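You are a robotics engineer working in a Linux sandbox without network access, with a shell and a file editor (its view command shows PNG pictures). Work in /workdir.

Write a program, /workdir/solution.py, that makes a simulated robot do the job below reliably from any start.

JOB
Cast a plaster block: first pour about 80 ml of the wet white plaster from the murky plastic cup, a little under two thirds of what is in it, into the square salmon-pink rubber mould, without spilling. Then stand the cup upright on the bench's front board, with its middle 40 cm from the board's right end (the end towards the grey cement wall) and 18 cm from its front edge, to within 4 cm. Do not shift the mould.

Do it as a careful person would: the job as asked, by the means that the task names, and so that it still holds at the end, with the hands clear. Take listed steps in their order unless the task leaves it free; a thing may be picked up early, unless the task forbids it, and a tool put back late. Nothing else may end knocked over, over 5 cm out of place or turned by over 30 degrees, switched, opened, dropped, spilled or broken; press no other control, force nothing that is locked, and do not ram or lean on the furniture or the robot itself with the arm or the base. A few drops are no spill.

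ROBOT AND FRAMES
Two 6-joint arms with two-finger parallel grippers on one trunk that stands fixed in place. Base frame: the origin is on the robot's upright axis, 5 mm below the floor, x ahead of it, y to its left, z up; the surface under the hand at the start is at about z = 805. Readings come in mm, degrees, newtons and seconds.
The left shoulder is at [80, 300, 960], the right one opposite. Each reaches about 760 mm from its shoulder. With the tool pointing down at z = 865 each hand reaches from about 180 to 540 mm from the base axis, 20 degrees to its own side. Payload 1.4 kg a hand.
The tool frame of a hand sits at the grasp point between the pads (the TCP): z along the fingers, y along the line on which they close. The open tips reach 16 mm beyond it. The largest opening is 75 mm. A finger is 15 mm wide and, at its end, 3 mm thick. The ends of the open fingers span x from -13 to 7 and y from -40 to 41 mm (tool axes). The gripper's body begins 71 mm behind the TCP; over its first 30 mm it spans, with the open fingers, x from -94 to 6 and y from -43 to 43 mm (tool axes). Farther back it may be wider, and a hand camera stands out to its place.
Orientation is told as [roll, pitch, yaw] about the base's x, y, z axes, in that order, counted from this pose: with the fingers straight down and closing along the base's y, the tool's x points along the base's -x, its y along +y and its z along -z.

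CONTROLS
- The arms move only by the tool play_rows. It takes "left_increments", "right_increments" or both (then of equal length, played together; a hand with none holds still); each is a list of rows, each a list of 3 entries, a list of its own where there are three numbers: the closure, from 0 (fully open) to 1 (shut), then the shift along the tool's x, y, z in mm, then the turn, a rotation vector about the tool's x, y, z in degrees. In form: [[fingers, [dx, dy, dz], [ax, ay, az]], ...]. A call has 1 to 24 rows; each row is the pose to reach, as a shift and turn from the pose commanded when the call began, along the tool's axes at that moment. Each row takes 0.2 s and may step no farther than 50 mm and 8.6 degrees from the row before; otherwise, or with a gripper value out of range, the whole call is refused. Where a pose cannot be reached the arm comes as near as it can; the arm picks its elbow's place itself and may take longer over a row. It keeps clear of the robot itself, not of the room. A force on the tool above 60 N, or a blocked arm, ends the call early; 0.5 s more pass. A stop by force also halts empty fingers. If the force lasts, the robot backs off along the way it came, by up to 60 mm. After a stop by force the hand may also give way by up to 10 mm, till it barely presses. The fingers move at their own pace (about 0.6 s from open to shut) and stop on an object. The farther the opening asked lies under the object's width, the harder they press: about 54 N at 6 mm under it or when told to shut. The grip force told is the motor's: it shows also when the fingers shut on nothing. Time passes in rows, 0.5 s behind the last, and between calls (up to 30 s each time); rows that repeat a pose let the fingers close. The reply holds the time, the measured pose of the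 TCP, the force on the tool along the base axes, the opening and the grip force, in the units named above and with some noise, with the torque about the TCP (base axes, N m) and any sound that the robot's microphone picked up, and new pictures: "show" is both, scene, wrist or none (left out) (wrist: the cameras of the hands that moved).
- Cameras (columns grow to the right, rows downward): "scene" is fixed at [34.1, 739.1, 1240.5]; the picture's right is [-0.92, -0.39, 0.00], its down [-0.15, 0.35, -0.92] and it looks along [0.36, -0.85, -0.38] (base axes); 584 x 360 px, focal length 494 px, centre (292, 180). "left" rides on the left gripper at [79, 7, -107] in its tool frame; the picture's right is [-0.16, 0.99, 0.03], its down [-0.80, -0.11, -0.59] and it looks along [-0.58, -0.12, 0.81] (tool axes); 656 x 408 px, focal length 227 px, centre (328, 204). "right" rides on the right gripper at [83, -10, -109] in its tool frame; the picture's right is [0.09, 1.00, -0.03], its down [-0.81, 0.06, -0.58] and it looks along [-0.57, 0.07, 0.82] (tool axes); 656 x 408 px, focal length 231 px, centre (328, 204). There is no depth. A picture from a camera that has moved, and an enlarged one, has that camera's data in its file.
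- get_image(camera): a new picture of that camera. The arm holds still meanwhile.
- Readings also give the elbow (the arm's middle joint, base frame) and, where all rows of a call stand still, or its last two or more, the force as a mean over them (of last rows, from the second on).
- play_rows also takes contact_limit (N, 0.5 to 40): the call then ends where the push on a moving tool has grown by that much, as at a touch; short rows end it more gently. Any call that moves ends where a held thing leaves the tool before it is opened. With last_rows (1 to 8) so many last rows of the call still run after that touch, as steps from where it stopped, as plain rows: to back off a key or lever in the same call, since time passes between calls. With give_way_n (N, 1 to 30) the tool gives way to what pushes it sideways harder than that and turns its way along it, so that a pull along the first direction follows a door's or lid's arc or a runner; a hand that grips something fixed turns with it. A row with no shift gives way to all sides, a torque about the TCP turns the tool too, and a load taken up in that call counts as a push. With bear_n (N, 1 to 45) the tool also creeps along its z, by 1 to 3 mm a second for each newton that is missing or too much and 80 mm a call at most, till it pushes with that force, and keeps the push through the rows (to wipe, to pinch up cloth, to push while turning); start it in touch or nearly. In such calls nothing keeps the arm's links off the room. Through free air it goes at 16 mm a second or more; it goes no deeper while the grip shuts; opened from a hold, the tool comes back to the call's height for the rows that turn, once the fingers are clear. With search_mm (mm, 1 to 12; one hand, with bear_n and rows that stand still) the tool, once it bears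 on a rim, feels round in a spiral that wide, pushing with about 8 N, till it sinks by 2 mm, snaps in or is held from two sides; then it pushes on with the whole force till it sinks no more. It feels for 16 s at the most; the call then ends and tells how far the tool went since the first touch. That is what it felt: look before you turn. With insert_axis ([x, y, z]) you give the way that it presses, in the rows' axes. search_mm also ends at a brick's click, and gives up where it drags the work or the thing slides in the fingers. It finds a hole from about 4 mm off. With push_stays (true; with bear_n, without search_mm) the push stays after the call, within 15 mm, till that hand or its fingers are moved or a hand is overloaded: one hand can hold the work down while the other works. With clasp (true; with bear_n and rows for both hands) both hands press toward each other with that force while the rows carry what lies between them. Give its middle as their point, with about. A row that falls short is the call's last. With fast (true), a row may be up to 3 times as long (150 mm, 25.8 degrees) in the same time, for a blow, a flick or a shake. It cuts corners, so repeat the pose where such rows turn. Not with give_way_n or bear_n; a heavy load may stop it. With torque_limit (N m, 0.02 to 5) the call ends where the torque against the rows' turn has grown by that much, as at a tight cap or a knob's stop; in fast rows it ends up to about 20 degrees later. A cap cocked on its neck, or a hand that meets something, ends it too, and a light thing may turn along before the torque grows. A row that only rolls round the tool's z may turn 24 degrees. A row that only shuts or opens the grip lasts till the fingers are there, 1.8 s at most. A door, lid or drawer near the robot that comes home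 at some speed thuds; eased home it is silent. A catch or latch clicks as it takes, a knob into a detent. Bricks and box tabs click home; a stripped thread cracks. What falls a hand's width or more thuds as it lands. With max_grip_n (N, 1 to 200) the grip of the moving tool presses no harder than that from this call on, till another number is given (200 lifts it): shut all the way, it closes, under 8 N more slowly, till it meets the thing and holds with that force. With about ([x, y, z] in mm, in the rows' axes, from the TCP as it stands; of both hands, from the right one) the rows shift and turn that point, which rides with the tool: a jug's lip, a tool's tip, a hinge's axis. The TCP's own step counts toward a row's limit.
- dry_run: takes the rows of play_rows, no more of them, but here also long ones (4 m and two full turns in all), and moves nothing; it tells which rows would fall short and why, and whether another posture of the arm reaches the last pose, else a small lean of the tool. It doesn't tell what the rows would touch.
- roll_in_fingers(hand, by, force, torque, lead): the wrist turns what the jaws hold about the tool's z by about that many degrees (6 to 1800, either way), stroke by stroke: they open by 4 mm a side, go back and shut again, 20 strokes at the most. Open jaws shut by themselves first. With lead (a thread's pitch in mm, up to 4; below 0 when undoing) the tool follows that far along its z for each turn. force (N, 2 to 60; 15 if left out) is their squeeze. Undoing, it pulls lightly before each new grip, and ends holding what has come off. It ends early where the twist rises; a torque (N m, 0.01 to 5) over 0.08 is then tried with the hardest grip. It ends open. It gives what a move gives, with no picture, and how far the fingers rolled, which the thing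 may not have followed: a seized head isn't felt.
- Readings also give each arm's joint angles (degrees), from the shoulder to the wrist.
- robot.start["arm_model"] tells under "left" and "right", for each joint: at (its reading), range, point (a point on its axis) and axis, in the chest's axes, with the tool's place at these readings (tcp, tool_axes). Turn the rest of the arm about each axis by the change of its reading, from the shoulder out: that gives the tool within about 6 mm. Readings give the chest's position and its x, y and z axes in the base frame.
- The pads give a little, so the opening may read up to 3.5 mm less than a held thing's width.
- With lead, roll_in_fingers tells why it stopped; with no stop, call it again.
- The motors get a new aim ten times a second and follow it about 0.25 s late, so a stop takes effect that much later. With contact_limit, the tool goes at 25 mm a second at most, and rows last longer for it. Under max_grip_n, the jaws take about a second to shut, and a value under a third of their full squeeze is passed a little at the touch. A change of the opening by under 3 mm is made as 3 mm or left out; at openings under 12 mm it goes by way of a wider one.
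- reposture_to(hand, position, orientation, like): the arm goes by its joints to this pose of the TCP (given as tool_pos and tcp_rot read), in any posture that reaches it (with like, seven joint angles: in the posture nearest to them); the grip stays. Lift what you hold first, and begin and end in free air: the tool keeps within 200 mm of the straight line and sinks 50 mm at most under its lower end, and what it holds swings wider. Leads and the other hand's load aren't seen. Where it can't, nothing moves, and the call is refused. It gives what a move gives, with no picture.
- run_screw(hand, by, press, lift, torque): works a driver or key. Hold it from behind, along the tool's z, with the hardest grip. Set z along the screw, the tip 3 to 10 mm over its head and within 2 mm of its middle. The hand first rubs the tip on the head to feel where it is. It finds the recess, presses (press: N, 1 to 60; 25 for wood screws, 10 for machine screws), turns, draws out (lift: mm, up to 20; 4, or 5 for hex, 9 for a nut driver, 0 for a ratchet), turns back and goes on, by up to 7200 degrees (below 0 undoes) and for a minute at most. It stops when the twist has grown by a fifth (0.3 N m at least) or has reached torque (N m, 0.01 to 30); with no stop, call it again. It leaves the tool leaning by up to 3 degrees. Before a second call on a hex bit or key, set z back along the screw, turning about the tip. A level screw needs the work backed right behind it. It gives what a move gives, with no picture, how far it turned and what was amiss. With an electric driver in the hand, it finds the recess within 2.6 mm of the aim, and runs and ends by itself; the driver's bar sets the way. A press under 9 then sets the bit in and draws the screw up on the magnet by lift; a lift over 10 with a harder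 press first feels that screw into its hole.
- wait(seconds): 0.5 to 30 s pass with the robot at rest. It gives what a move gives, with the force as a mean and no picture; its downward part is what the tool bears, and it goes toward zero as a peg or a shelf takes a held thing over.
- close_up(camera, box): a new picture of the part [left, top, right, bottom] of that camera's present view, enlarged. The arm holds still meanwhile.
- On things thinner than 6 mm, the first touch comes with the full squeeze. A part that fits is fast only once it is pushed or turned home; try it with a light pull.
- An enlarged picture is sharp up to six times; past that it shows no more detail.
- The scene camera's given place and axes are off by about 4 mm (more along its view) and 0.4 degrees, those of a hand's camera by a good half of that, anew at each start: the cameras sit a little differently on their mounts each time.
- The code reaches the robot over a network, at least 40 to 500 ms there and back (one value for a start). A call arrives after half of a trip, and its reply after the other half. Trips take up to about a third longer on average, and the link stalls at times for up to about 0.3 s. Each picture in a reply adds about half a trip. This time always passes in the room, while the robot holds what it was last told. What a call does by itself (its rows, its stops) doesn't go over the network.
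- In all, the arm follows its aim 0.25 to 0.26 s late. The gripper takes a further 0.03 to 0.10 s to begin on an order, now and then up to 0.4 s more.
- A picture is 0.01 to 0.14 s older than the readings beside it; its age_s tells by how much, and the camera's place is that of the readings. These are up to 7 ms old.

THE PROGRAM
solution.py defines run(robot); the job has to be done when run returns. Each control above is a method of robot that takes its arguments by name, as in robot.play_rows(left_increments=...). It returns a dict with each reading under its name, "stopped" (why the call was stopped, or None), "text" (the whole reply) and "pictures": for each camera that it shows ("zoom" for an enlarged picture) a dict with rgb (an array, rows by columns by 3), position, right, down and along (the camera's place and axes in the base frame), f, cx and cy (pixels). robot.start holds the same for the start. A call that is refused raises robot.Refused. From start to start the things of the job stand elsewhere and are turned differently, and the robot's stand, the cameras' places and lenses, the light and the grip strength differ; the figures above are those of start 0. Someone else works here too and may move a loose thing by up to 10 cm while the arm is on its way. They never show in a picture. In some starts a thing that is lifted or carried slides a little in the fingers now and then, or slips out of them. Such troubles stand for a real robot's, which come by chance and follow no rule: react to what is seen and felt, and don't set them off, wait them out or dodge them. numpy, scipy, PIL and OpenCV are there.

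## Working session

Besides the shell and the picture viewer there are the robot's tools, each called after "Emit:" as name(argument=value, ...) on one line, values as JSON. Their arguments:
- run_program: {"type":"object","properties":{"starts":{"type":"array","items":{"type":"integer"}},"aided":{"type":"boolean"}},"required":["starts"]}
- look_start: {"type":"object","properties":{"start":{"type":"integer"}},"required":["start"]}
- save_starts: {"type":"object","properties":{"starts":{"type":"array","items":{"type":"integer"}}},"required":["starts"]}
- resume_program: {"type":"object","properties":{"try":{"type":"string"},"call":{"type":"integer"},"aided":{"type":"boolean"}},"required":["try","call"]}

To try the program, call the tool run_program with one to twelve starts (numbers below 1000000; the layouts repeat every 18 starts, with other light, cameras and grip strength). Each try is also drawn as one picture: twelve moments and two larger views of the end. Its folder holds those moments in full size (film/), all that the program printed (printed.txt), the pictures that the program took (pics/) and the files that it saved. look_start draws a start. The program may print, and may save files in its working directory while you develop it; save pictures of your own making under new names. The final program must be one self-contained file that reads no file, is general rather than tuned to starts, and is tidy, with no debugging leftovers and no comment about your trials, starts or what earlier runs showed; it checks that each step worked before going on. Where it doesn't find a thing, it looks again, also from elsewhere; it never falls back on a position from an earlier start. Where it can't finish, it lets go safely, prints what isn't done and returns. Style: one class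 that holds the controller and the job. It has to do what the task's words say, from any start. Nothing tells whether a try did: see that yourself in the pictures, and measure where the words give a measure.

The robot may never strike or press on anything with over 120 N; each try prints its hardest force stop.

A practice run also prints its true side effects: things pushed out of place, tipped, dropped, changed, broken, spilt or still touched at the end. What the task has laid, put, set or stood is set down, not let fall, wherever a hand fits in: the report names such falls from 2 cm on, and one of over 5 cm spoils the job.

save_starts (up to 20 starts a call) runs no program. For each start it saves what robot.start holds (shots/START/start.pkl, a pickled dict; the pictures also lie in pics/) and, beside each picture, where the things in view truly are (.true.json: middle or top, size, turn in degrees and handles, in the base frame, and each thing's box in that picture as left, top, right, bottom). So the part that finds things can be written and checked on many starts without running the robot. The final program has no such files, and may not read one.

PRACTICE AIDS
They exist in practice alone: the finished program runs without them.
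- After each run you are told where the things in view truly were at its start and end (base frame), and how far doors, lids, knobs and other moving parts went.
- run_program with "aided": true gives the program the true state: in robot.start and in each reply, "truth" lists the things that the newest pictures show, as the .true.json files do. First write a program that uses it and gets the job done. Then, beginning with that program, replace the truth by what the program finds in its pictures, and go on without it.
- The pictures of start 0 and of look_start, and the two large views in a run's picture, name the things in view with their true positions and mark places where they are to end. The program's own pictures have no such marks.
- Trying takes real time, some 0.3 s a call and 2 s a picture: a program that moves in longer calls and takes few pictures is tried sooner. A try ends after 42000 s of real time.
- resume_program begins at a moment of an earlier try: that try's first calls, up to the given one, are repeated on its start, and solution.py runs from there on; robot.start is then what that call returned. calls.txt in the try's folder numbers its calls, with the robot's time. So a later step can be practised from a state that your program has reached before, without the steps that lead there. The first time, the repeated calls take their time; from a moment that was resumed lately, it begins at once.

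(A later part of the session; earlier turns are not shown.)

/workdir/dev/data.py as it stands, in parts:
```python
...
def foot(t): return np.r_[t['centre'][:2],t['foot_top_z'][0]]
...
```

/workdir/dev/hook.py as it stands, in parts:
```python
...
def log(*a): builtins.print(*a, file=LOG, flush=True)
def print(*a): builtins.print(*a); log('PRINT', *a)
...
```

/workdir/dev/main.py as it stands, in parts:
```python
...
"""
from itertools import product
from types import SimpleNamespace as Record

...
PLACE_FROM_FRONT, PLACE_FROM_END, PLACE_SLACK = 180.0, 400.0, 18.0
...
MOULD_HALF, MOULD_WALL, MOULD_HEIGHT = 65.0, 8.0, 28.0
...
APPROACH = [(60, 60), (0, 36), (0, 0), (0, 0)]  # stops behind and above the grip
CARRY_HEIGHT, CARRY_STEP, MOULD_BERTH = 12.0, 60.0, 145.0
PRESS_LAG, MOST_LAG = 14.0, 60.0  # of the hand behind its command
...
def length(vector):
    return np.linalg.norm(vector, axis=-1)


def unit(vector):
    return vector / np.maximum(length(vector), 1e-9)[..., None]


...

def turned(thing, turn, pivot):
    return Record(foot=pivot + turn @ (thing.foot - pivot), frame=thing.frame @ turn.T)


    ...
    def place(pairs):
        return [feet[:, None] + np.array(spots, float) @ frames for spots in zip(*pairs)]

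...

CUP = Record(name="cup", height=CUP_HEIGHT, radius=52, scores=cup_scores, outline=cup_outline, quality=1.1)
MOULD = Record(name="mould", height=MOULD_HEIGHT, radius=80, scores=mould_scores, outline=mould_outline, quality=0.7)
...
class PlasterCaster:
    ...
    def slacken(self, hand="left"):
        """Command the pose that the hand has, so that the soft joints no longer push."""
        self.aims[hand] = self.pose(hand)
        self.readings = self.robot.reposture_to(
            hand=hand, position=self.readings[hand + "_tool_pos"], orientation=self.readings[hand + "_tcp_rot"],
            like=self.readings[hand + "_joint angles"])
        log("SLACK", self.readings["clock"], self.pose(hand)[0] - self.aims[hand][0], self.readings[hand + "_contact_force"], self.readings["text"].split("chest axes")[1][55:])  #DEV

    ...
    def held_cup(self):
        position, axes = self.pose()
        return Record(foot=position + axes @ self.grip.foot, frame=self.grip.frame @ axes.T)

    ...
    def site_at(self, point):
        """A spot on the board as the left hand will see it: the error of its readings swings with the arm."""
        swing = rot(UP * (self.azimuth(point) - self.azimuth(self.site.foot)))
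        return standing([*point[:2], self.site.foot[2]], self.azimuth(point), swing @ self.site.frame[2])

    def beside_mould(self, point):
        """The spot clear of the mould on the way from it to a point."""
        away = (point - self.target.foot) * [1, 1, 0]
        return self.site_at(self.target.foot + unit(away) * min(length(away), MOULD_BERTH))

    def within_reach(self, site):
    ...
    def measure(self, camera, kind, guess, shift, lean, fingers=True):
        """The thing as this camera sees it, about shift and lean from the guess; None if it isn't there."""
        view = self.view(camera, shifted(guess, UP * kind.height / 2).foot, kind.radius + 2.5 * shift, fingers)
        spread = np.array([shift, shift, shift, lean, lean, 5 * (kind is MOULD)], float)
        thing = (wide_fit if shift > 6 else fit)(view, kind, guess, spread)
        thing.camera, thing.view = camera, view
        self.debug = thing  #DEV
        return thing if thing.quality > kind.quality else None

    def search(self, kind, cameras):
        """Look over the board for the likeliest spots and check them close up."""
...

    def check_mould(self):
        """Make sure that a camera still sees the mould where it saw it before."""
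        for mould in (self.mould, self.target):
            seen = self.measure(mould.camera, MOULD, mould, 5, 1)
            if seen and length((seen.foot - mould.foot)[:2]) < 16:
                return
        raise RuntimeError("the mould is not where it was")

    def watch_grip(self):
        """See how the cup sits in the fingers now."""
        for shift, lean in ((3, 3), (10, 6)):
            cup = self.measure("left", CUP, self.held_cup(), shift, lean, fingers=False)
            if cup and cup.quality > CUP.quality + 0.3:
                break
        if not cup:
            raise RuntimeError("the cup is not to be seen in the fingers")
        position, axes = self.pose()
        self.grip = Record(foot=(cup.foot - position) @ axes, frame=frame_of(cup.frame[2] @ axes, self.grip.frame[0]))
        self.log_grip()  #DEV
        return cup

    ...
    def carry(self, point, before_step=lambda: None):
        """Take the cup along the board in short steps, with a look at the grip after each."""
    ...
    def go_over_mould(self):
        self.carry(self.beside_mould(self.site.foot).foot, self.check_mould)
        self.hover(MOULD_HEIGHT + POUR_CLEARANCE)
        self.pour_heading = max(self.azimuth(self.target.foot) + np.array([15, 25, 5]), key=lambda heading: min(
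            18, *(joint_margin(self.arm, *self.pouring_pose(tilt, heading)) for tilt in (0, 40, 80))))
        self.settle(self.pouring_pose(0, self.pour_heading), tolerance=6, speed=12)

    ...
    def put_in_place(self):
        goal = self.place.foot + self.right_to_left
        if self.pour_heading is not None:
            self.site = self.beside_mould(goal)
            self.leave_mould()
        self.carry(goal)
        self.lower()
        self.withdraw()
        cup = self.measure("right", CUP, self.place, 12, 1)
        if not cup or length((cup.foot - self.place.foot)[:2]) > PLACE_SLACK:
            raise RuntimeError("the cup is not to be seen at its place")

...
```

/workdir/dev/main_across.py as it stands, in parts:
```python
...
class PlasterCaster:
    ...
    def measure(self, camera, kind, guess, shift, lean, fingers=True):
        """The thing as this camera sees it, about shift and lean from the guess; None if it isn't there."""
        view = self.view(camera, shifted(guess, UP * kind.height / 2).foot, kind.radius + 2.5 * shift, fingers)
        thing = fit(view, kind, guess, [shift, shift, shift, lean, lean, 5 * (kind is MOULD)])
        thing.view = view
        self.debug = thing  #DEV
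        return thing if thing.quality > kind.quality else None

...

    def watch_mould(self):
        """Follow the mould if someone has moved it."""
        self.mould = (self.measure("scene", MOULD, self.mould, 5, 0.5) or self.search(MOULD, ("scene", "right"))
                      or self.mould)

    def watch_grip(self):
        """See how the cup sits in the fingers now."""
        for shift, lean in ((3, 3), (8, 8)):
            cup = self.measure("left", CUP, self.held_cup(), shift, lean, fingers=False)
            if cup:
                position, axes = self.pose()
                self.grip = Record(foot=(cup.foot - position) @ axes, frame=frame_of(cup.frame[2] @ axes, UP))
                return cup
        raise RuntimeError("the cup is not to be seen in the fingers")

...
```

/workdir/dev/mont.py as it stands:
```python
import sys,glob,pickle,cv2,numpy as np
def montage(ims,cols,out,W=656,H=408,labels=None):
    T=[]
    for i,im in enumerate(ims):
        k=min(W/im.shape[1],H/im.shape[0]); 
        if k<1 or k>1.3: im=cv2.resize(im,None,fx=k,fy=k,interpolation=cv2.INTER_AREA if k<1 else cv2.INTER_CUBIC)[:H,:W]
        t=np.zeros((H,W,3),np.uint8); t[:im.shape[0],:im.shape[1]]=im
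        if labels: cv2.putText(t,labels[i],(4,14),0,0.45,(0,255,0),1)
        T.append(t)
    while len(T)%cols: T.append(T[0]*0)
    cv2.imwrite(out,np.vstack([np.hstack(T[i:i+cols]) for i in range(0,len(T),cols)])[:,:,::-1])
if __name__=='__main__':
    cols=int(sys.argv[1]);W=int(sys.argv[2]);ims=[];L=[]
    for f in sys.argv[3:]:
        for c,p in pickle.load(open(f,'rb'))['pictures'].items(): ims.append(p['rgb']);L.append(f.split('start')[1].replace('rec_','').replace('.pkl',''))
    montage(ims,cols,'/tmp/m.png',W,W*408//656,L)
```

View /tmp/m.png

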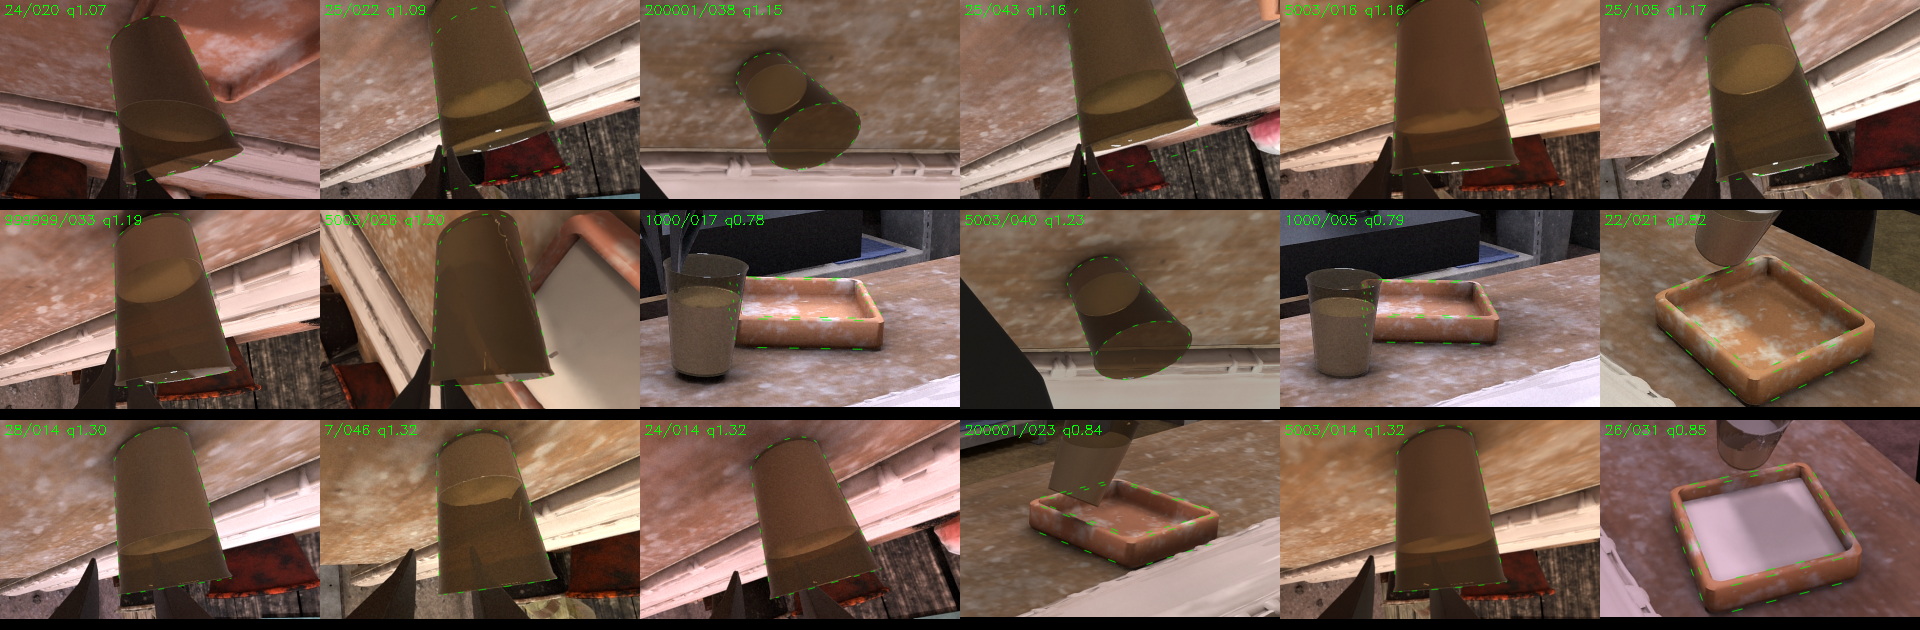

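```bash
cd /workdir/dev && python3 - <<'E'
s=open('/workdir/dev/main.py').read()
def rep(a,b):
    global s
    assert s.count(a)==1,(s.count(a),a)
    s=s.replace(a,b)
rep('from itertools import product\n','from contextlib import suppress\nfrom itertools import product\n')
rep('''        self.readings = self.robot.reposture_to(
            hand=hand, position=self.readings[hand + "_tool_pos"], orientation=self.readings[hand + "_tcp_rot"],
            like=self.readings[hand + "_joint angles"])
''','''        with suppress(self.robot.Refused):
            self.readings = self.robot.reposture_to(
                hand=hand, position=self.readings[hand + "_tool_pos"], orientation=self.readings[hand + "_tcp_rot"],
                like=self.readings[hand + "_joint angles"])
''')
rep('CARRY_HEIGHT, CARRY_STEP, MOULD_BERTH = 12.0, 60.0, 145.0','CARRY_HEIGHT, CARRY_STEP, MOULD_BERTH = 12.0, 60.0, 48.0')
rep('''        """The spot clear of the mould on the way from it to a point."""
        away = (point - self.target.foot) * [1, 1, 0]
        return self.site_at(self.target.foot + unit(away) * min(length(away), MOULD_BERTH))
''','''        """The spot just clear of the mould on the way from it to a point."""
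        spots = np.linspace(self.target.foot, [*point[:2], self.target.foot[2]], 200)
        gaps = length(np.maximum(abs((spots - self.target.foot) @ self.target.frame[:2].T) - MOULD_HALF, 0))
        return self.site_at(spots[abs(gaps - MOULD_BERTH).argmin()])
''')
rep('''    def watch_grip(self):
        """See how the cup sits in the fingers now."""
        for shift, lean in ((3, 3), (10, 6)):
            cup = self.measure("left", CUP, self.held_cup(), shift, lean, fingers=False)
            if cup and cup.quality > CUP.quality + 0.3:
                break
''','''    def check_way(self):
        """Stop if the mould shows elsewhere than before. On the way to it, the cup and the arm may hide it."""
        seen = self.search(MOULD, ["scene"])
        if seen and length((seen.foot - self.mould.foot)[:2]) > 25:
            raise RuntimeError("the mould has been moved")

    def watch_grip(self):
        """See how the cup sits in the fingers now."""
        cup = self.measure("left", CUP, self.held_cup(), 3, 3, fingers=False)
        if not cup or cup.quality < 1.5 * CUP.quality:
            cup = self.measure("left", CUP, self.held_cup(), 10, 6, fingers=False)
''')
rep('self.carry(self.beside_mould(self.site.foot).foot, self.check_mould)','self.carry(self.beside_mould(self.site.foot).foot, self.check_way)')
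rep('outline=cup_outline, quality=1.1)','outline=cup_outline, quality=1.0)')
rep('''        for mould in (self.mould, self.target):
''','''        self.measure("left", MOULD, self.target, 5, 1)  #DEV
        for mould in (self.mould, self.target):
''')
open('/workdir/dev/main.py','w').write(s)
E
cat main.py hook.py > ../solution.py
python3 - <<'E'
import glob,re
v=[]
for r in sorted(glob.glob('/workdir/runs/0[12]*/log.txt')):
    if r<'/workdir/runs/017': continue
    L=open(r).read().split('\n')
    for i,l in enumerate(L):
        m=re.match(r'  FIT (\d+) (\w+) (cup|mould) NO q(\S+)',l)
        if m and 'search' in L[i-1]: v.append((m[3],float(m[4]),r[14:-8],m[1],m[2],bool(re.search(r' t[6-9]\d z',L[i-1]))))
for k in('cup','mould'): print(sorted([x for x in v if x[0]==k])[::-1][:6], len([x for x in v if x[0]==k]))
E
```

```text
[('cup', 1.0, '018_start16', '10', 'scene', False), ('cup', 1.0, '017_start16', '10', 'scene', False), ('cup', 0.89, '017_start7', '45', 'right', False), ('cup', 0.86, '017_start1', '361', 'scene', True), ('cup', 0.84, '017_start1', '310', 'scene', True), ('cup', 0.83, '017_start1', '376', 'scene', True)] 257
[('mould', 0.65, '022_start34', '149', 'left', True), ('mould', 0.64, '022_start34', '150', 'left', True), ('mould', 0.61, '022_start34', '70', 'left', True), ('mould', 0.6, '022_start34', '191', 'left', True), ('mould', 0.55, '022_start34', '115', 'left', True), ('mould', 0.54, '022_start34', '176', 'left', True)] 43
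```

Emit:
run_program(starts=[37,38,39,40,41,42,43,44,45,46,47,48], aided=true)

```text
start 37: the program ran to its end; ended at 134 s after 140 calls; force stops 0; side effects: none; picture: runs/023_start37/film.png
truly, at the start (base frame, mm): murky plastic cup middle [445.0, -17.0, 837.0], turned 49.0 degrees; square block mould middle [424.0, 237.0, 809.0], turned -46.0 degrees; right of the front board top [476.0, -211.0, 795.0], turned -89.0 degrees
truly, at the end (base frame, mm): murky plastic cup middle [516.0, -86.0, 837.0], turned 44.0 degrees; square block mould middle [424.0, 237.0, 809.0], turned -46.0 degrees; right of the front board top [476.0, -211.0, 795.0], turned -89.0 degrees
Poured 81 ml; the cup stands at its place.

start 38: the program ran to its end; ended at 134 s after 162 calls; force stops 0; side effects: none; picture: runs/023_start38/film.png
truly, at the start (base frame, mm): murky plastic cup middle [422.0, -48.0, 840.0], turned -61.0 degrees; square block mould middle [492.0, 201.0, 811.0], turned -101.0 degrees; right of the front board top [413.0, -250.0, 797.0], turned -96.0 degrees; front cornice mould middle [681.0, 379.0, 813.0], turned -96.0 degrees
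truly, at the end (base frame, mm): murky plastic cup middle [471.0, -131.0, 840.0], turned -59.0 degrees; square block mould middle [492.0, 201.0, 811.0], turned -101.0 degrees; right of the front board top [413.0, -250.0, 797.0], turned -96.0 degrees; front cornice mould middle [681.0, 379.0, 813.0], turned -96.0 degrees
Poured 78 ml; the cup stands at its place.

start 39: the program ran to its end; ended at 136 s after 155 calls; force stops 0; side effects: none; picture: runs/023_start39/film.png
truly, at the start (base frame, mm): murky plastic cup middle [362.0, 24.0, 840.0], turned 12.0 degrees; square block mould middle [493.0, 315.0, 812.0], turned -96.0 degrees; right of the front board top [413.0, -226.0, 798.0], turned -93.0 degrees; front cornice mould middle [648.0, 417.0, 814.0], turned -93.0 degrees; back cornice mould middle [807.0, 409.0, 814.0], turned -93.0 degrees
truly, at the end (base frame, mm): murky plastic cup middle [466.0, -103.0, 840.0], turned 20.0 degrees; square block mould middle [493.0, 315.0, 812.0], turned -96.0 degrees; right of the front board top [413.0, -226.0, 798.0], turned -93.0 degrees; front cornice mould middle [648.0, 417.0, 814.0], turned -93.0 degrees
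Poured 79 ml; the cup stands at its place.

start 40: the program ran to its end; ended at 198 s after 149 calls; force stops 0; side effects: none; picture: runs/023_start40/film.png
truly, at the start (base frame, mm): murky plastic cup middle [424.0, -27.0, 852.0], turned 77.0 degrees; square block mould middle [478.0, 215.0, 823.0], turned -16.0 degrees; right of the front board top [409.0, -291.0, 809.0], turned -96.0 degrees; front cornice mould middle [678.0, 338.0, 825.0], turned -96.0 degrees; back cornice mould middle [837.0, 321.0, 825.0], turned -96.0 degrees
truly, at the end (base frame, mm): murky plastic cup middle [459.0, -157.0, 852.0], turned 79.0 degrees; square block mould middle [478.0, 215.0, 823.0], turned -16.0 degrees; right of the front board top [409.0, -291.0, 809.0], turned -96.0 degrees; front cornice mould middle [678.0, 338.0, 825.0], turned -96.0 degrees
Poured 78 ml; the cup stands at its place.

start 41: the program ran to its end; ended at 106 s after 118 calls; force stops 0; side effects: none; picture: runs/023_start41/film.png
truly, at the start (base frame, mm): murky plastic cup middle [473.0, 54.0, 844.0], turned 117.0 degrees; square block mould middle [389.0, 205.0, 816.0], turned 3.0 degrees; right of the front board top [467.0, -182.0, 802.0], turned -87.0 degrees; front cornice mould middle [636.0, 480.0, 818.0], turned -87.0 degrees
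truly, at the end (base frame, mm): murky plastic cup middle [505.0, -54.0, 844.0], turned 113.0 degrees; square block mould middle [389.0, 205.0, 816.0], turned 3.0 degrees; right of the front board top [467.0, -182.0, 802.0], turned -87.0 degrees
Poured 77 ml; the cup stands at its place.

start 42: the program ran to its end; ended at 131 s after 147 calls; force stops 0; side effects: none; picture: runs/023_start42/film.png
truly, at the start (base frame, mm): murky plastic cup middle [473.0, 148.0, 851.0], turned -170.0 degrees; square block mould middle [323.0, 284.0, 822.0], turned 78.0 degrees; right of the front board top [437.0, -166.0, 808.0], turned -84.0 degrees; front cornice mould middle [566.0, 506.0, 824.0], turned -84.0 degrees; back cornice mould middle [725.0, 523.0, 824.0], turned -84.0 degrees
truly, at the end (base frame, mm): murky plastic cup middle [462.0, -39.0, 851.0], turned 179.0 degrees; square block mould middle [323.0, 284.0, 822.0], turned 78.0 degrees; right of the front board top [437.0, -166.0, 808.0], turned -84.0 degrees; front cornice mould middle [566.0, 506.0, 824.0], turned -84.0 degrees
Poured 79 ml; the cup stands at its place.

start 43: the program ran to its end; ended at 149 s after 152 calls; force stops 0; side effects: none; picture: runs/023_start43/film.png
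truly, at the start (base frame, mm): murky plastic cup middle [415.0, -101.0, 838.0], turned -157.0 degrees; square block mould middle [464.0, 239.0, 809.0], turned -175.0 degrees; right of the front board top [462.0, -279.0, 795.0], turned -90.0 degrees; front cornice mould middle [662.0, 376.0, 811.0], turned -90.0 degrees
truly, at the end (base frame, mm): murky plastic cup middle [503.0, -159.0, 838.0], turned -125.0 degrees; square block mould middle [464.0, 239.0, 809.0], turned -175.0 degrees; right of the front board top [462.0, -279.0, 795.0], turned -90.0 degrees; front cornice mould middle [662.0, 376.0, 811.0], turned -90.0 degrees
Poured 79 ml; the cup stands at its place.

start 44: the program ran to its end; ended at 135 s after 153 calls; force stops 0; side effects: none; picture: runs/023_start44/film.png
truly, at the start (base frame, mm): murky plastic cup middle [505.0, -52.0, 836.0], turned -128.0 degrees; square block mould middle [534.0, 203.0, 808.0], turned -106.0 degrees; right of the front board top [471.0, -277.0, 794.0], turned -94.0 degrees
truly, at the end (base frame, mm): murky plastic cup middle [526.0, -146.0, 836.0], turned -141.0 degrees; square block mould middle [534.0, 203.0, 808.0], turned -106.0 degrees; right of the front board top [471.0, -277.0, 794.0], turned -94.0 degrees
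Poured 81 ml; the cup stands at its place.

start 45: the program ran to its end; ended at 126 s after 135 calls; force stops 0; side effects: none; picture: runs/023_start45/film.png
truly, at the start (base frame, mm): murky plastic cup middle [464.0, 72.0, 840.0], turned 66.0 degrees; square block mould middle [456.0, 324.0, 811.0], turned 10.0 degrees; right of the front board top [461.0, -196.0, 797.0], turned -88.0 degrees
truly, at the end (base frame, mm): murky plastic cup middle [493.0, -56.0, 840.0], turned 64.0 degrees; square block mould middle [456.0, 324.0, 811.0], turned 10.0 degrees; right of the front board top [461.0, -196.0, 797.0], turned -88.0 degrees; front cornice mould middle [635.0, 465.0, 813.0], turned -88.0 degrees
Poured 79 ml; the cup stands at its place.

start 46: the program ran to its end; ended at 126 s after 146 calls; force stops 0; side effects: none; picture: runs/023_start46/film.png
truly, at the start (base frame, mm): murky plastic cup middle [404.0, 30.0, 850.0], turned 58.0 degrees; square block mould middle [346.0, 181.0, 822.0], turned -125.0 degrees; right of the front board top [403.0, -223.0, 808.0], turned -89.0 degrees; front cornice mould middle [592.0, 435.0, 824.0], turned -89.0 degrees; back cornice mould middle [752.0, 438.0, 824.0], turned -89.0 degrees
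truly, at the end (base frame, mm): murky plastic cup middle [448.0, -96.0, 850.0], turned 59.0 degrees; square block mould middle [346.0, 181.0, 822.0], turned -125.0 degrees; right of the front board top [403.0, -223.0, 808.0], turned -89.0 degrees; front cornice mould middle [592.0, 435.0, 824.0], turned -89.0 degrees
Poured 80 ml; the cup stands at its place.

start 47: the program ran to its end; ended at 158 s after 127 calls; force stops 0; side effects: none; picture: runs/023_start47/film.png
truly, at the start (base frame, mm): murky plastic cup middle [420.0, 118.0, 837.0], turned -7.0 degrees; square block mould middle [419.0, 274.0, 808.0], turned 67.0 degrees; right of the front board top [445.0, -224.0, 794.0], turned -85.0 degrees; front cornice mould middle [594.0, 444.0, 810.0], turned -85.0 degrees
truly, at the end (base frame, mm): murky plastic cup middle [469.0, -100.0, 837.0], turned -22.0 degrees; square block mould middle [419.0, 274.0, 808.0], turned 67.0 degrees; right of the front board top [445.0, -224.0, 794.0], turned -85.0 degrees; front cornice mould middle [594.0, 444.0, 810.0], turned -85.0 degrees
Poured 77 ml; the cup stands at its place.

start 48: the program ran to its end; ended at 121 s after 143 calls; force stops 0; side effects: none; picture: runs/023_start48/film.png
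truly, at the start (base frame, mm): murky plastic cup middle [424.0, 15.0, 834.0], turned 55.0 degrees; square block mould middle [362.0, 186.0, 805.0], turned -33.0 degrees; right of the front board top [389.0, -239.0, 792.0], turned -94.0 degrees
truly, at the end (base frame, mm): murky plastic cup middle [436.0, -110.0, 834.0], turned 37.0 degrees; square block mould middle [362.0, 186.0, 805.0], turned -33.0 degrees; right of the front board top [389.0, -239.0, 792.0], turned -94.0 degrees; front cornice mould middle [637.0, 399.0, 807.0], turned -94.0 degrees
Poured 80 ml; the cup stands at its place.
```

```bash
cd /workdir/dev && python3 res.py 023; for r in ../runs/023_*; do grep -A1 'left pour>check_mould' $r/log.txt | grep FIT | sed -e 's/.*mould //' -e 's/\[.*\] d/d/' -e 's/turn.*//' -e 's/  */ /g' | tr '\n' ' '; echo; done
```

```text
37 err +2 -6 t0 dm 0 q 1.92 1.06 0.91 1.62 1.54 NO sc  V 123 122 72 48 40 40 s 2.42 lag 5 6 6 z 8..13/-1 lead 28
38 err +5 -7 t0 dm 0 q 2.06 0.89 0.80 1.26 1.52 NO  V 124 123 72 44 48 46 s 2.51 lag 5 6 z 10..14/0 lead 29
39 err +6 -5 t0 dm 0 q 1.92 0.91 0.71 1.50 1.69 NO lm lm  V 123 123 72 47 42 42 45 s 2.66 lag 6 6 6 z 6..13/-1 lead 21
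40 err -3 +8 t0 dm 0 q 2.12 0.77 0.78 1.62 1.68 NO  V 124 122 66 47 44 47 46 s 2.44 lag 4 5 3 z 8..14/0 lead 29
41 err +5 -4 t0 dm 0 q 1.83 1.11 0.86 1.76 1.93 NO  V 123 124 74 44 46 45 s 2.35 lag 6 7 z 7..12/-2 lead 28
42 err -1 -7 t0 dm 0 q 1.55 0.83 0.74 1.43 1.82 NO sm sm sm lm lm  V 123 125 72 46 42 44 43 s 2.4 lag 6 6 6 z 8..13/0 lead 24
43 err +1 -10 t0 dm 0 q 1.86 0.96 0.96 1.58 1.66 NO  V 124 121 61 42 46 45 s 2.5 lag 3 2 z 11..17/0 lead 31
44 err +6 +4 t0 dm 0 q 1.83 0.97 0.81 1.57 1.78 NO  V 124 129 68 47 40 45 43 s 2.41 lag 4 5 4 z 9..15/0 lead 31
45 err -3 +8 t0 dm 0 q 1.68 0.99 0.73 1.73 1.81 NO  V 123 123 63 42 45 47 s 2.49 lag 4 4 z 12..15/0 lead 25
46 err +7 -4 t0 dm 0 q 1.87 - 0.74 1.38 1.63 NO sm sm sm sm lm  V 124 123 72 47 42 44 43 s 2.23 lag 5 6 6 z 7..12/0 lead 25
47 err -4 -9 t0 dm 0 q 1.90 0.97 0.72 1.51 1.60 NO  V 122 124 61 43 42 44 s 2.8 lag 3 3 z 8..12/0 lead 24
48 err -2 +2 t0 dm 0 q 1.89 0.98 0.75 1.38 1.78 NO  V 124 129 84 49 42 44 43 s 2.39 lag 6 7 6 z 9..13/-1 lead 28
ok q0.94 d [-0.5 -1.1 -2. ]  ok q0.96 d [-1.7 -3. -0.7]  ok q0.91 d [-4.1 -5.3 1.6]  
ok q0.86 d [ 0.4 -2.9 0.9]  ok q0.80 d [ 1.7 -1.9 -3.1]  
NO q0.70 d [3.2 0.8 2.4]  ok q0.71 d [ 3. -1.9 2.8]  NO q0.68 d [ 2.6 -1.5 1.8]  
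ok q0.82 d [ 1.1 1. -0.9]  ok q0.81 d [0.7 0.1 0.1]  ok q0.78 d [ 0.8 -1. 0.1]  
ok q0.97 d [ 0.2 -1.4 0.5]  ok q0.86 d [-0.7 -3.1 1.2]  
ok q0.74 d [-0.5 -3.2 0.2]  NO q0.64 d [ 0.5 -3.4 -1.4]  NO q0.53 d [-2.9 -1.5 -2.9]  
ok q1.00 d [-2.1 -4. 1.2]  ok q0.96 d [-2.8 -4.6 0.2]  
ok q0.87 d [-3.7 -8.8 -0.2]  ok q0.85 d [ -4.2 -10.9 -1.1]  ok q0.81 d [ -4.8 -10.6 -1.6]  
ok q0.73 d [ 0.3 -4.4 -0.9]  ok q0.76 d [ 2.4 -2.8 -3.8]  
ok q0.79 d [ 2.4 2.9 -3.8]  ok q0.74 d [ 1.5 -1.6 -8.1]  ok q0.75 d [-0.8 -1.2 -1. ]  ok q0.79 d [ 3. -1.1 -9.9]  NO q0.68 d [-1.8 -2.2 0.6]  ok q0.75 d [ 2.9 -1.2 -10.3]  
ok q0.77 d [ 0.4 -1.8 -2. ]  ok q0.72 d [-1.2 -3.3 -1.5]  
ok q0.88 d [6.2 2.8 4.6]  ok q0.82 d [ 5.3 -0.6 3.5]  ok q0.75 d [ 5.4 -0.2 2.1]  
```

```bash
cd /workdir/dev && python3 show.py '023_start4[26]' 'pour>check_mould|mould NO' 6 320 210 n
```

```text
19
```

View /tmp/m.png

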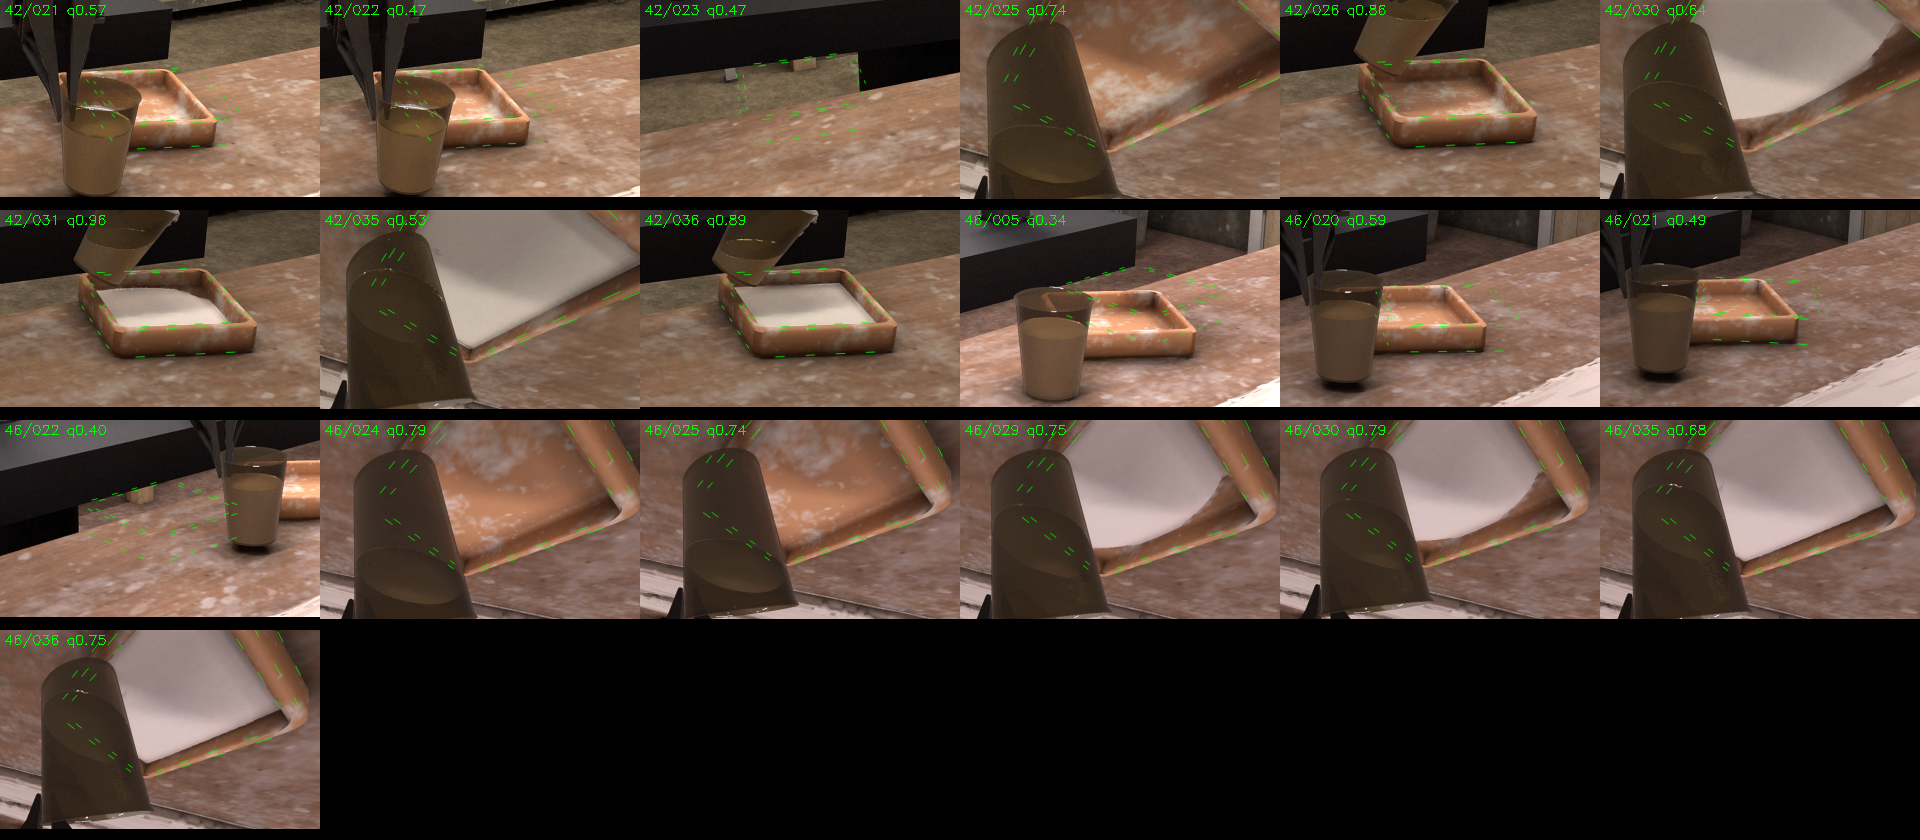

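```bash
cd /workdir/dev && python3 - <<'E'
s=open('/workdir/dev/main.py').read()
a=s.index('    def check_mould(self):');b=s.index('    def watch_grip(self):')
s=s[:a]+'''    def watch_mould(self):
        """Whether the scene camera sees the mould, which the cup may hide. It must not show at a new place."""
        seen = self.search(MOULD, ["scene"])
        if seen and apart(seen, self.mould) > 25:
            raise RuntimeError("the mould is not where it was")
        return bool(seen)

    def check_mould(self):
        if not self.watch_mould():
            seen = self.measure("left", MOULD, self.target, 5, 1)
            if not seen or apart(seen, self.target) > 16:
                raise RuntimeError("the mould is not to be seen under the cup")

'''+s[b:]
def rep(a,b):
    global s
    assert s.count(a)==1,(s.count(a),a)
    s=s.replace(a,b)
rep('self.check_way','self.watch_mould')
rep('''def turned(thing''','''def apart(thing, other):
    """The distance between two things, as seen from above."""
    return length((thing.foot - other.foot)[:2])


def turned(thing''')
rep('length((cup.foot - self.place.foot)[:2]) > PLACE_SLACK','apart(cup, self.place) > PLACE_SLACK')
rep('thing.camera, thing.view = camera, view','thing.view = view')
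open('/workdir/dev/main.py','w').write(s)
E
grep -n '\.camera' main.py; cat main.py hook.py > ../solution.py; sed -n '/^class PlasterCaster/,$p' main.py
```

```text
class PlasterCaster:
    """Steps that fail raise RuntimeError; the cup is then stood down and the job taken up again."""

    def __init__(self, robot):
        self.robot = robot
        self.readings = robot.start
        model = {key: np.array(value, float) for key, value in robot.start["arm_model"]["left"].items()}
        joints = model["axis"].any(axis=1)
        self.arm = Record(chest=np.array(robot.start["chest position"]), tcp=model["tcp"], tool_axes=model["tool_axes"],
                          **{key: model[key][joints] for key in ("at", "range", "point", "axis")})
        self.aims = {hand: self.pose(hand) for hand in LOOKOUTS}  # the poses last commanded
        self.closure = OPEN
        self.grip = None  # the cup in the tool's frame
        self.mould = None  # as the survey saw it
        self.target = None  # the mould as the left hand sees it
        self.site = None  # the free spot on the board where the cup last was, as the left hand sees it
        self.place = None  # where the cup is to end, as the right hand sees it
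        self.right_to_left = np.zeros(3)  # from where the right hand sees a thing to where the left one does
        self.pour_heading = None  # set while the cup is over the mould
        self.tilt = 0.0
        self.first_content = self.content = 0.0

    # ---- moving

    def pose(self, hand="left"):
        turn = Rotation.from_euler("xyz", self.readings[hand + "_tcp_rot"], degrees=True).as_matrix()
        return np.array(self.readings[hand + "_tool_pos"], float), turn @ TOOL_DOWN

    def miss(self, pose, hand="left"):
        """How far the hand is from a pose; a degree counts as 2 mm."""
        position, axes = self.pose(hand)
        return max(length(pose[0] - position), 2 * length(rotvec(pose[1] @ axes.T)))

    def move(self, poses, speed=15.0, spin=5.0, hand="left", **options):
        """Go through poses, at so many mm and degrees a row. Steps count from the readings, which cancels sag."""
        path = [self.pose(hand)]
        for position, axes in poses:
            start, start_axes = path[-1]
            shift, turn = position - start, rotvec(axes @ start_axes.T)
            count = int(max(length(shift) / speed, length(turn) / spin)) + 1
            path += [(start + shift * i / count, rot(turn * i / count) @ start_axes) for i in range(1, count + 1)]
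        closure = self.closure if hand == "left" else NARROW
        for first in range(0, len(path) - 1, 24):
            (start, start_axes), (aim, aim_axes) = path[first], self.aims[hand]
            rows = [[closure, ((position - start) @ aim_axes).tolist(), (rotvec(axes @ start_axes.T) @ aim_axes).tolist()]
                    for position, axes in path[first + 1:first + 25]]
            self.readings = self.robot.play_rows(**{hand + "_increments": rows}, **options)
            stopped = self.readings["stopped"]
            self.aims[hand] = self.pose(hand) if stopped else (aim + aim_axes @ rows[-1][1], aim_axes @ rot(rows[-1][2]))
            if closure == SHUT and not self.cup_in_fingers():
                raise RuntimeError("the cup is not in the fingers")
            if stopped:
                raise RuntimeError(stopped)
            if self.miss(self.aims[hand], hand) > MOST_LAG:
                self.slacken(hand)
                raise RuntimeError(f"the {hand} arm does not follow")

    def settle(self, pose, tolerance=3.0, **options):
        """Go to a pose and take out what the soft joints leave over."""
        for _ in range(6):
            self.move([pose], **options)
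            if self.miss(pose) < tolerance:
                return
        if self.miss(pose) > tolerance + 10:
            raise RuntimeError("the left arm does not reach its pose")

    def slacken(self, hand="left"):
        """Command the pose that the hand has, so that the soft joints no longer push."""
        self.aims[hand] = self.pose(hand)
        with suppress(self.robot.Refused):
            self.readings = self.robot.reposture_to(
                hand=hand, position=self.readings[hand + "_tool_pos"], orientation=self.readings[hand + "_tcp_rot"],
                like=self.readings[hand + "_joint angles"])
        log("SLACK", self.readings["clock"], self.pose(hand)[0] - self.aims[hand][0], self.readings[hand + "_contact_force"], self.readings["text"].split("chest axes")[1][55:])  #DEV

    def set_fingers(self, closure):
        self.closure = closure
        self.move([self.pose()] * 6, max_grip_n=GRIP_FORCE)

    def cup_in_fingers(self):
        return self.closure == SHUT and self.readings["left_finger_gap"] > 0.8

    def held_cup(self):
        position, axes = self.pose()
        return Record(foot=position + axes @ self.grip.foot, frame=self.grip.frame @ axes.T)

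    def tool_for(self, cup):
        """The tool's pose that has the cup in the grip."""
        axes = cup.frame.T @ self.grip.frame
        return cup.foot - axes @ self.grip.foot, axes

    def azimuth(self, point):
        x, y, _ = point - self.arm.chest - self.arm.point[0]
        return np.degrees(np.arctan2(y, x))

    def site_at(self, point):
        """A spot on the board as the left hand will see it: the error of its readings swings with the arm."""
        swing = rot(UP * (self.azimuth(point) - self.azimuth(self.site.foot)))
        return standing([*point[:2], self.site.foot[2]], self.azimuth(point), swing @ self.site.frame[2])

    def beside_mould(self, point):
        """The spot just clear of the mould on the way from it to a point."""
        spots = np.linspace(self.target.foot, [*point[:2], self.target.foot[2]], 200)
        gaps = length(np.maximum(abs((spots - self.target.foot) @ self.target.frame[:2].T) - MOULD_HALF, 0))
        return self.site_at(spots[abs(gaps - MOULD_BERTH).argmin()])

    def within_reach(self, site):
        """The site, drawn as much nearer as it takes to keep the arm from stretching out with the cup."""
        for nearer in range(0, 150, 5):
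            if joint_margin(self.arm, *self.tool_for(shifted(site, [15 - nearer, 0, 25]))) > 0:
                return self.site_at(shifted(site, [-nearer, 0, 0]).foot)
        raise RuntimeError("the cup's way is out of reach")

    def go_to_lookout(self, hand, number):
        position, axes = self.pose(hand)
        lookout = np.array(LOOKOUTS[hand][number], float)
        rise = [(np.r_[position[:2], lookout[2] - 30], axes)] if position[2] < lookout[2] - 60 else []
        self.move(rise + [(lookout, TOOL_DOWN)], speed=30, spin=6, hand=hand)

    # ---- seeing

    def view(self, camera, middle=None, radius=None, fingers=True):
        """A picture; with middle and radius, enlarged on that ball."""
        self.readings = {**self.readings, **self.robot.get_image(camera=camera)}
        view = make_view(self.readings["pictures"][camera])
        if middle is not None:
            spot, half = project(view, middle), radius * pixels_per_mm(view, middle)
            box = np.clip([spot - half, spot + half], 0, view.free.shape[::-1]).astype(int)
            if (box[1] - box[0]).min() > 20 and 2 * half < len(view.free):
                self.readings.update(self.robot.close_up(camera=camera, box=box.ravel().tolist()))
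                view = make_view(self.readings["pictures"]["zoom"])
        if camera in LOOKOUTS:
            mask_gripper(view, *self.pose(camera), self.readings[camera + "_finger_gap"], fingers)
        return view

    def measure(self, camera, kind, guess, shift, lean, fingers=True):
        """The thing as this camera sees it, about shift and lean from the guess; None if it isn't there."""
        view = self.view(camera, shifted(guess, UP * kind.height / 2).foot, kind.radius + 2.5 * shift, fingers)
        spread = np.array([shift, shift, shift, lean, lean, 5 * (kind is MOULD)], float)
        thing = (wide_fit if shift > 6 else fit)(view, kind, guess, spread)
        thing.view = view
        self.debug = thing  #DEV
        return thing if thing.quality > kind.quality else None

    def search(self, kind, cameras):
        """Look over the board for the likeliest spots and check them close up."""
        x, y = np.meshgrid(np.arange(230, 640, 5.0), np.arange(-320, 480, 5.0), indexing="ij")
        feet = np.c_[x.ravel(), y.ravel(), np.full(x.size, ROUGH_BOARD_Z)]
        headings = range(0, 90, 10) if kind is MOULD else [0]
        maps = {}
        for camera in cameras:
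            view = self.view(camera)
            maps[camera] = np.array([kind.scores(view, feet, heading) for heading in headings])
        votes = sum(ndimage.maximum_filter(np.maximum(scores.max(0), 0).reshape(x.shape), 7) ** 2
                    for scores in maps.values()).ravel()
        for _ in range(3):
            distance = length(feet - feet[votes.argmax()])
            votes[distance < 60] = 0
            for camera, scores in maps.items():
                heading, spot = np.unravel_index(np.where(distance < 35, scores, -1).argmax(), scores.shape)
                if scores[heading, spot] > 0.1:
                    guess = standing(feet[spot], headings[heading])
                    thing = self.measure(camera, kind, guess, 9, 0.5 if camera == "scene" else 2.5)
                    if thing:
                        return thing
        return None

    def find(self, kind):
        for number in range(len(LOOKOUTS["left"])):
            self.go_to_lookout("left", number)
            thing = self.search(kind, ("scene", "left", "right"))
            if thing:
                return thing
        raise LookupError(f"no upright {kind.name} is to be seen")

    def find_place(self):
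        for number in range(len(LOOKOUTS["right"])):
            self.go_to_lookout("right", number)
            view = self.view("right")
            board = max((fit(view, BOARD, standing([x, y, ROUGH_BOARD_Z]), [25, 25, 9, 2, 2, 5])
                         for x in range(230, 360, 60) for y in range(-620, -370, 60)), key=lambda b: b.quality)
            self.log_board(view, board)  #DEV
            if board.quality > BOARD.quality:
                return shifted(board, [PLACE_FROM_FRONT, PLACE_FROM_END, 0])
        raise LookupError("the board's front edge and right end are not to be seen")

    def sight_mould(self):
        """Look at the mould with the left hand, from nearly the posture in which it will pour."""
        self.mould = self.find(MOULD)
        spot = standing(self.mould.foot, self.azimuth(self.mould.foot) + 15)
        for dip, back, up in ((60, 50, 130), (70, 50, 155)):
            axes = spot.frame.T @ rot([0, dip - 90, 0]) @ TOOL_DOWN
            self.settle((shifted(spot, [-back, 0, up]).foot, axes), tolerance=12, speed=20)
            self.target = self.measure("left", MOULD, self.mould, 15, 3)
            if self.target:
                return
        raise RuntimeError("the mould is not where it was")

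    def watch_mould(self):
        """Whether the scene camera sees the mould, which the cup may hide. It must not show at a new place."""
        seen = self.search(MOULD, ["scene"])
        if seen and apart(seen, self.mould) > 25:
            raise RuntimeError("the mould is not where it was")
        return bool(seen)

    def check_mould(self):
        if not self.watch_mould():
            seen = self.measure("left", MOULD, self.target, 5, 1)
            if not seen or apart(seen, self.target) > 16:
                raise RuntimeError("the mould is not to be seen under the cup")

    def watch_grip(self):
        """See how the cup sits in the fingers now."""
        cup = self.measure("left", CUP, self.held_cup(), 3, 3, fingers=False)
        if not cup or cup.quality < 1.5 * CUP.quality:
            cup = self.measure("left", CUP, self.held_cup(), 10, 6, fingers=False)
        if not cup:
            raise RuntimeError("the cup is not to be seen in the fingers")
        position, axes = self.pose()
        self.grip = Record(foot=(cup.foot - position) @ axes, frame=frame_of(cup.frame[2] @ axes, self.grip.frame[0]))
        self.log_grip()  #DEV
        return cup

    def check_grip(self):
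        self.watch_grip()
        if CUP_HEIGHT - (FINGER_TIP * UP - self.grip.foot) @ self.grip.frame[2] < LEAST_GRIP_DEPTH:
            raise RuntimeError("the cup has slid in the fingers")

    # ---- handling the cup

    def pick_up(self):
        cup = self.find(CUP)
        from_right = self.measure("right", CUP, cup, 15, 2.5)
        heading, volumes = self.azimuth(cup.foot), []
        self.grip, self.closure = wall_grip(GRIP_DEPTH), AJAR
        for stop, (back, up) in enumerate(APPROACH):
            site = standing(cup.foot, heading, cup.frame[2])
            self.settle(self.tool_for(shifted(site, [-back, 0, up])), tolerance=2 + up / 12, speed=6 + up / 5)
            cup = self.measure("left", CUP, site, *((5, 1) if stop else (15, 3)))
            if not cup or (stop and length(cup.foot - site.foot) > 15):
                raise RuntimeError("the cup is not where it was")
            if up:
                volumes += filter(None, [plaster_volume(cup.view, cup, cup.frame[2], 10, 175)])
                if not volumes:
                    raise RuntimeError("the plaster's level is not to be seen")
                free = CUP_HEIGHT - upright_level(max(volumes)) - TIP_OVER_PLASTER
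                self.grip = wall_grip(np.clip(free, LEAST_GRIP_DEPTH + 4, GRIP_DEPTH))
        if np.ptp(volumes) > 8:
            raise RuntimeError("the plaster's level is unclear")
        self.content = volumes[0]
        self.first_content = self.first_content or self.content
        self.site = standing(cup.foot, heading, cup.frame[2])
        if from_right:
            self.right_to_left = cup.foot - from_right.foot
        self.set_fingers(SHUT)
        self.hover(CARRY_HEIGHT)
        self.check_grip()

    def hover(self, height):
        self.settle(self.tool_for(shifted(self.site, UP * height)), tolerance=4 + height / 12, speed=10)

    def carry(self, point, before_step=lambda: None):
        """Take the cup along the board in short steps, with a look at the grip after each."""
        count = int(np.ceil(length((point - self.site.foot)[:2]) / CARRY_STEP - 0.01))
        for spot in np.linspace(self.site.foot, point, count + 1)[1:]:
            before_step()
            self.site = self.within_reach(self.site_at(spot))
            self.hover(CARRY_HEIGHT)
            self.check_grip()

    def lower(self):
        """Go down till the board bears the cup and holds the hand back; friction alone stalls it only briefly."""
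        (start, axes), up, stalls = self.pose(), self.site.frame[2], 0
        for _ in range(40):
            position = self.pose()[0]
            self.move([(start + up * ((position - start) @ up - 4), axes)])
            stalls = stalls + 1 if position[2] - self.pose()[0][2] < 1.4 else 0
            if stalls >= (3 if position[2] - self.aims["left"][0][2] > PRESS_LAG else 12):
                self.view("left")  #DEV
                return
        raise RuntimeError("the cup does not meet the board")

    def withdraw(self):
        if self.closure == SHUT:
            self.slacken()
            self.set_fingers(AJAR)
        position, axes = self.pose()
        if position[2] < ROUGH_BOARD_Z + CUP_HEIGHT + 50:
            self.move([(position + 45 * UP - 35 * axes[:, 2], axes)], speed=8)
        self.closure = OPEN
        self.go_to_lookout("left", 0)

    # ---- pouring

    def still_to_pour(self):
        return DOSE - (self.first_content - self.content)

    def pouring_pose(self, tilt, heading):
        """The tool's pose with the cup's lip over the mould's middle and its foot clear of the wall."""
        up = self.site_at(self.target.foot).frame[2]
        cup = standing(self.site_at(self.target.foot).foot, heading, up)
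        out = direction(POUR_SIDE) @ cup.frame
        hang = CUP_HEIGHT * np.cos(np.radians(tilt)) - (CUP_LIP - CUP_FOOT) * np.sin(np.radians(tilt))
        lip = cup.foot + up * (MOULD_HEIGHT + POUR_CLEARANCE + max(hang, 10))
        cup.foot = lip - CUP_LIP * out - CUP_HEIGHT * up
        return self.tool_for(turned(cup, rot(np.cross(up, out) * tilt), lip))

    def tip(self, tilt, pace=4.0, hold=0.0):
        """Turn the cup about its lip, by pace degrees a row, and keep it there for hold seconds."""
        tilts = np.linspace(self.tilt, tilt, int(abs(tilt - self.tilt) / pace) + 2)[1:]
        self.tilt = tilt
        self.move([self.pouring_pose(t, self.pour_heading) for t in tilts], speed=20, spin=7)
        if hold:
            self.readings = self.robot.wait(seconds=hold)

    def go_over_mould(self):
        self.carry(self.beside_mould(self.site.foot).foot, self.watch_mould)
        self.hover(MOULD_HEIGHT + POUR_CLEARANCE)
        self.pour_heading = max(self.azimuth(self.target.foot) + np.array([15, 25, 5]), key=lambda heading: min(
            18, *(joint_margin(self.arm, *self.pouring_pose(tilt, heading)) for tilt in (0, 40, 80))))
        self.settle(self.pouring_pose(0, self.pour_heading), tolerance=6, speed=12)

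    def leave_mould(self):
        """If the cup is over the mould: right it, let it drip off, and take it to just above the site."""
        if self.pour_heading is not None:
            self.tip(0, hold=1.0)
            self.hover(MOULD_HEIGHT + POUR_CLEARANCE)
            self.pour_heading = None
            self.check_grip()
            self.hover(CARRY_HEIGHT)

    def pour(self):
        """Pour in portions. The level after each tells how much farther than water the plaster must be tipped."""
        self.go_over_mould()
        up = self.site_at(self.target.foot).frame[2]
        rest_tilt, lag = min(26, brim_tilt(self.content) - 14), 0.0
        self.tip(rest_tilt)
        for _ in range(6):
            self.check_mould()
            self.check_grip()
            wanted = self.content - min(self.still_to_pour(), 0.9 * DOSE)
            tilt = brim_tilt(wanted) + lag
            self.tip(min(brim_tilt(self.content) + lag, tilt) - 4)
            if tilt - self.tilt > 14:
                self.tip(tilt - 7, pace=1.5)
            self.tip(tilt, pace=1.5, hold=2.5)
            tilt = angle_between(self.watch_grip().frame[2], up)
            self.tip(rest_tilt, pace=6, hold=2.0)
            cup = self.watch_grip()
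            volume = plaster_volume(cup.view, cup, up, max(wanted - 25, 5), self.content + 4)
            if not volume:
                raise RuntimeError("the plaster's level is not to be seen")
            self.content = volume + TILTED_SHORTFALL
            lag = np.clip(tilt - brim_tilt(self.content), -8, 14)
            log("POUR", tilt, volume, lag)  #DEV
            if self.still_to_pour() < DOSE_SLACK:
                return
        raise RuntimeError("too little plaster comes out")

    # ---- the job

    def put_in_place(self):
        goal = self.place.foot + self.right_to_left
        if self.pour_heading is not None:
            self.site = self.beside_mould(goal)
            self.leave_mould()
        self.carry(goal)
        self.lower()
        self.withdraw()
        cup = self.measure("right", CUP, self.place, 12, 1)
        if not cup or apart(cup, self.place) > PLACE_SLACK:
            raise RuntimeError("the cup is not to be seen at its place")

    def let_go(self):
        """Stand the cup on the board, if it is still held, and take the hand away."""
        for step in (self.watch_grip, self.leave_mould, self.watch_grip, self.leave_mould, self.lower, self.withdraw):
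            try:
                if self.cup_in_fingers() or step == self.withdraw:
                    step()
            except (RuntimeError, self.robot.Refused) as trouble:
                print(f"On letting go: {trouble}.")
        self.tilt, self.pour_heading = 0.0, None

    def work(self):
        for _ in range(ATTEMPTS):
            try:
                self.place = self.place or self.find_place()
                if self.still_to_pour() > DOSE_SLACK:
                    self.sight_mould()
                self.pick_up()
                if self.still_to_pour() > 2 * DOSE_SLACK:
                    self.pour()
                self.put_in_place()
                print(f"Poured {DOSE - self.still_to_pour():.0f} ml; the cup stands at its place.")
                return
            except (RuntimeError, self.robot.Refused) as trouble:
                print(f"Starting afresh: {trouble}.")
                self.let_go()
            except LookupError as trouble:
                print(f"Giving up: {trouble}.")
                break
        print(f"Not done: the cup is not at its place, and {max(self.still_to_pour(), 0):.0f} ml are still to pour.")


def run(robot):
    PlasterCaster(robot).work()
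```

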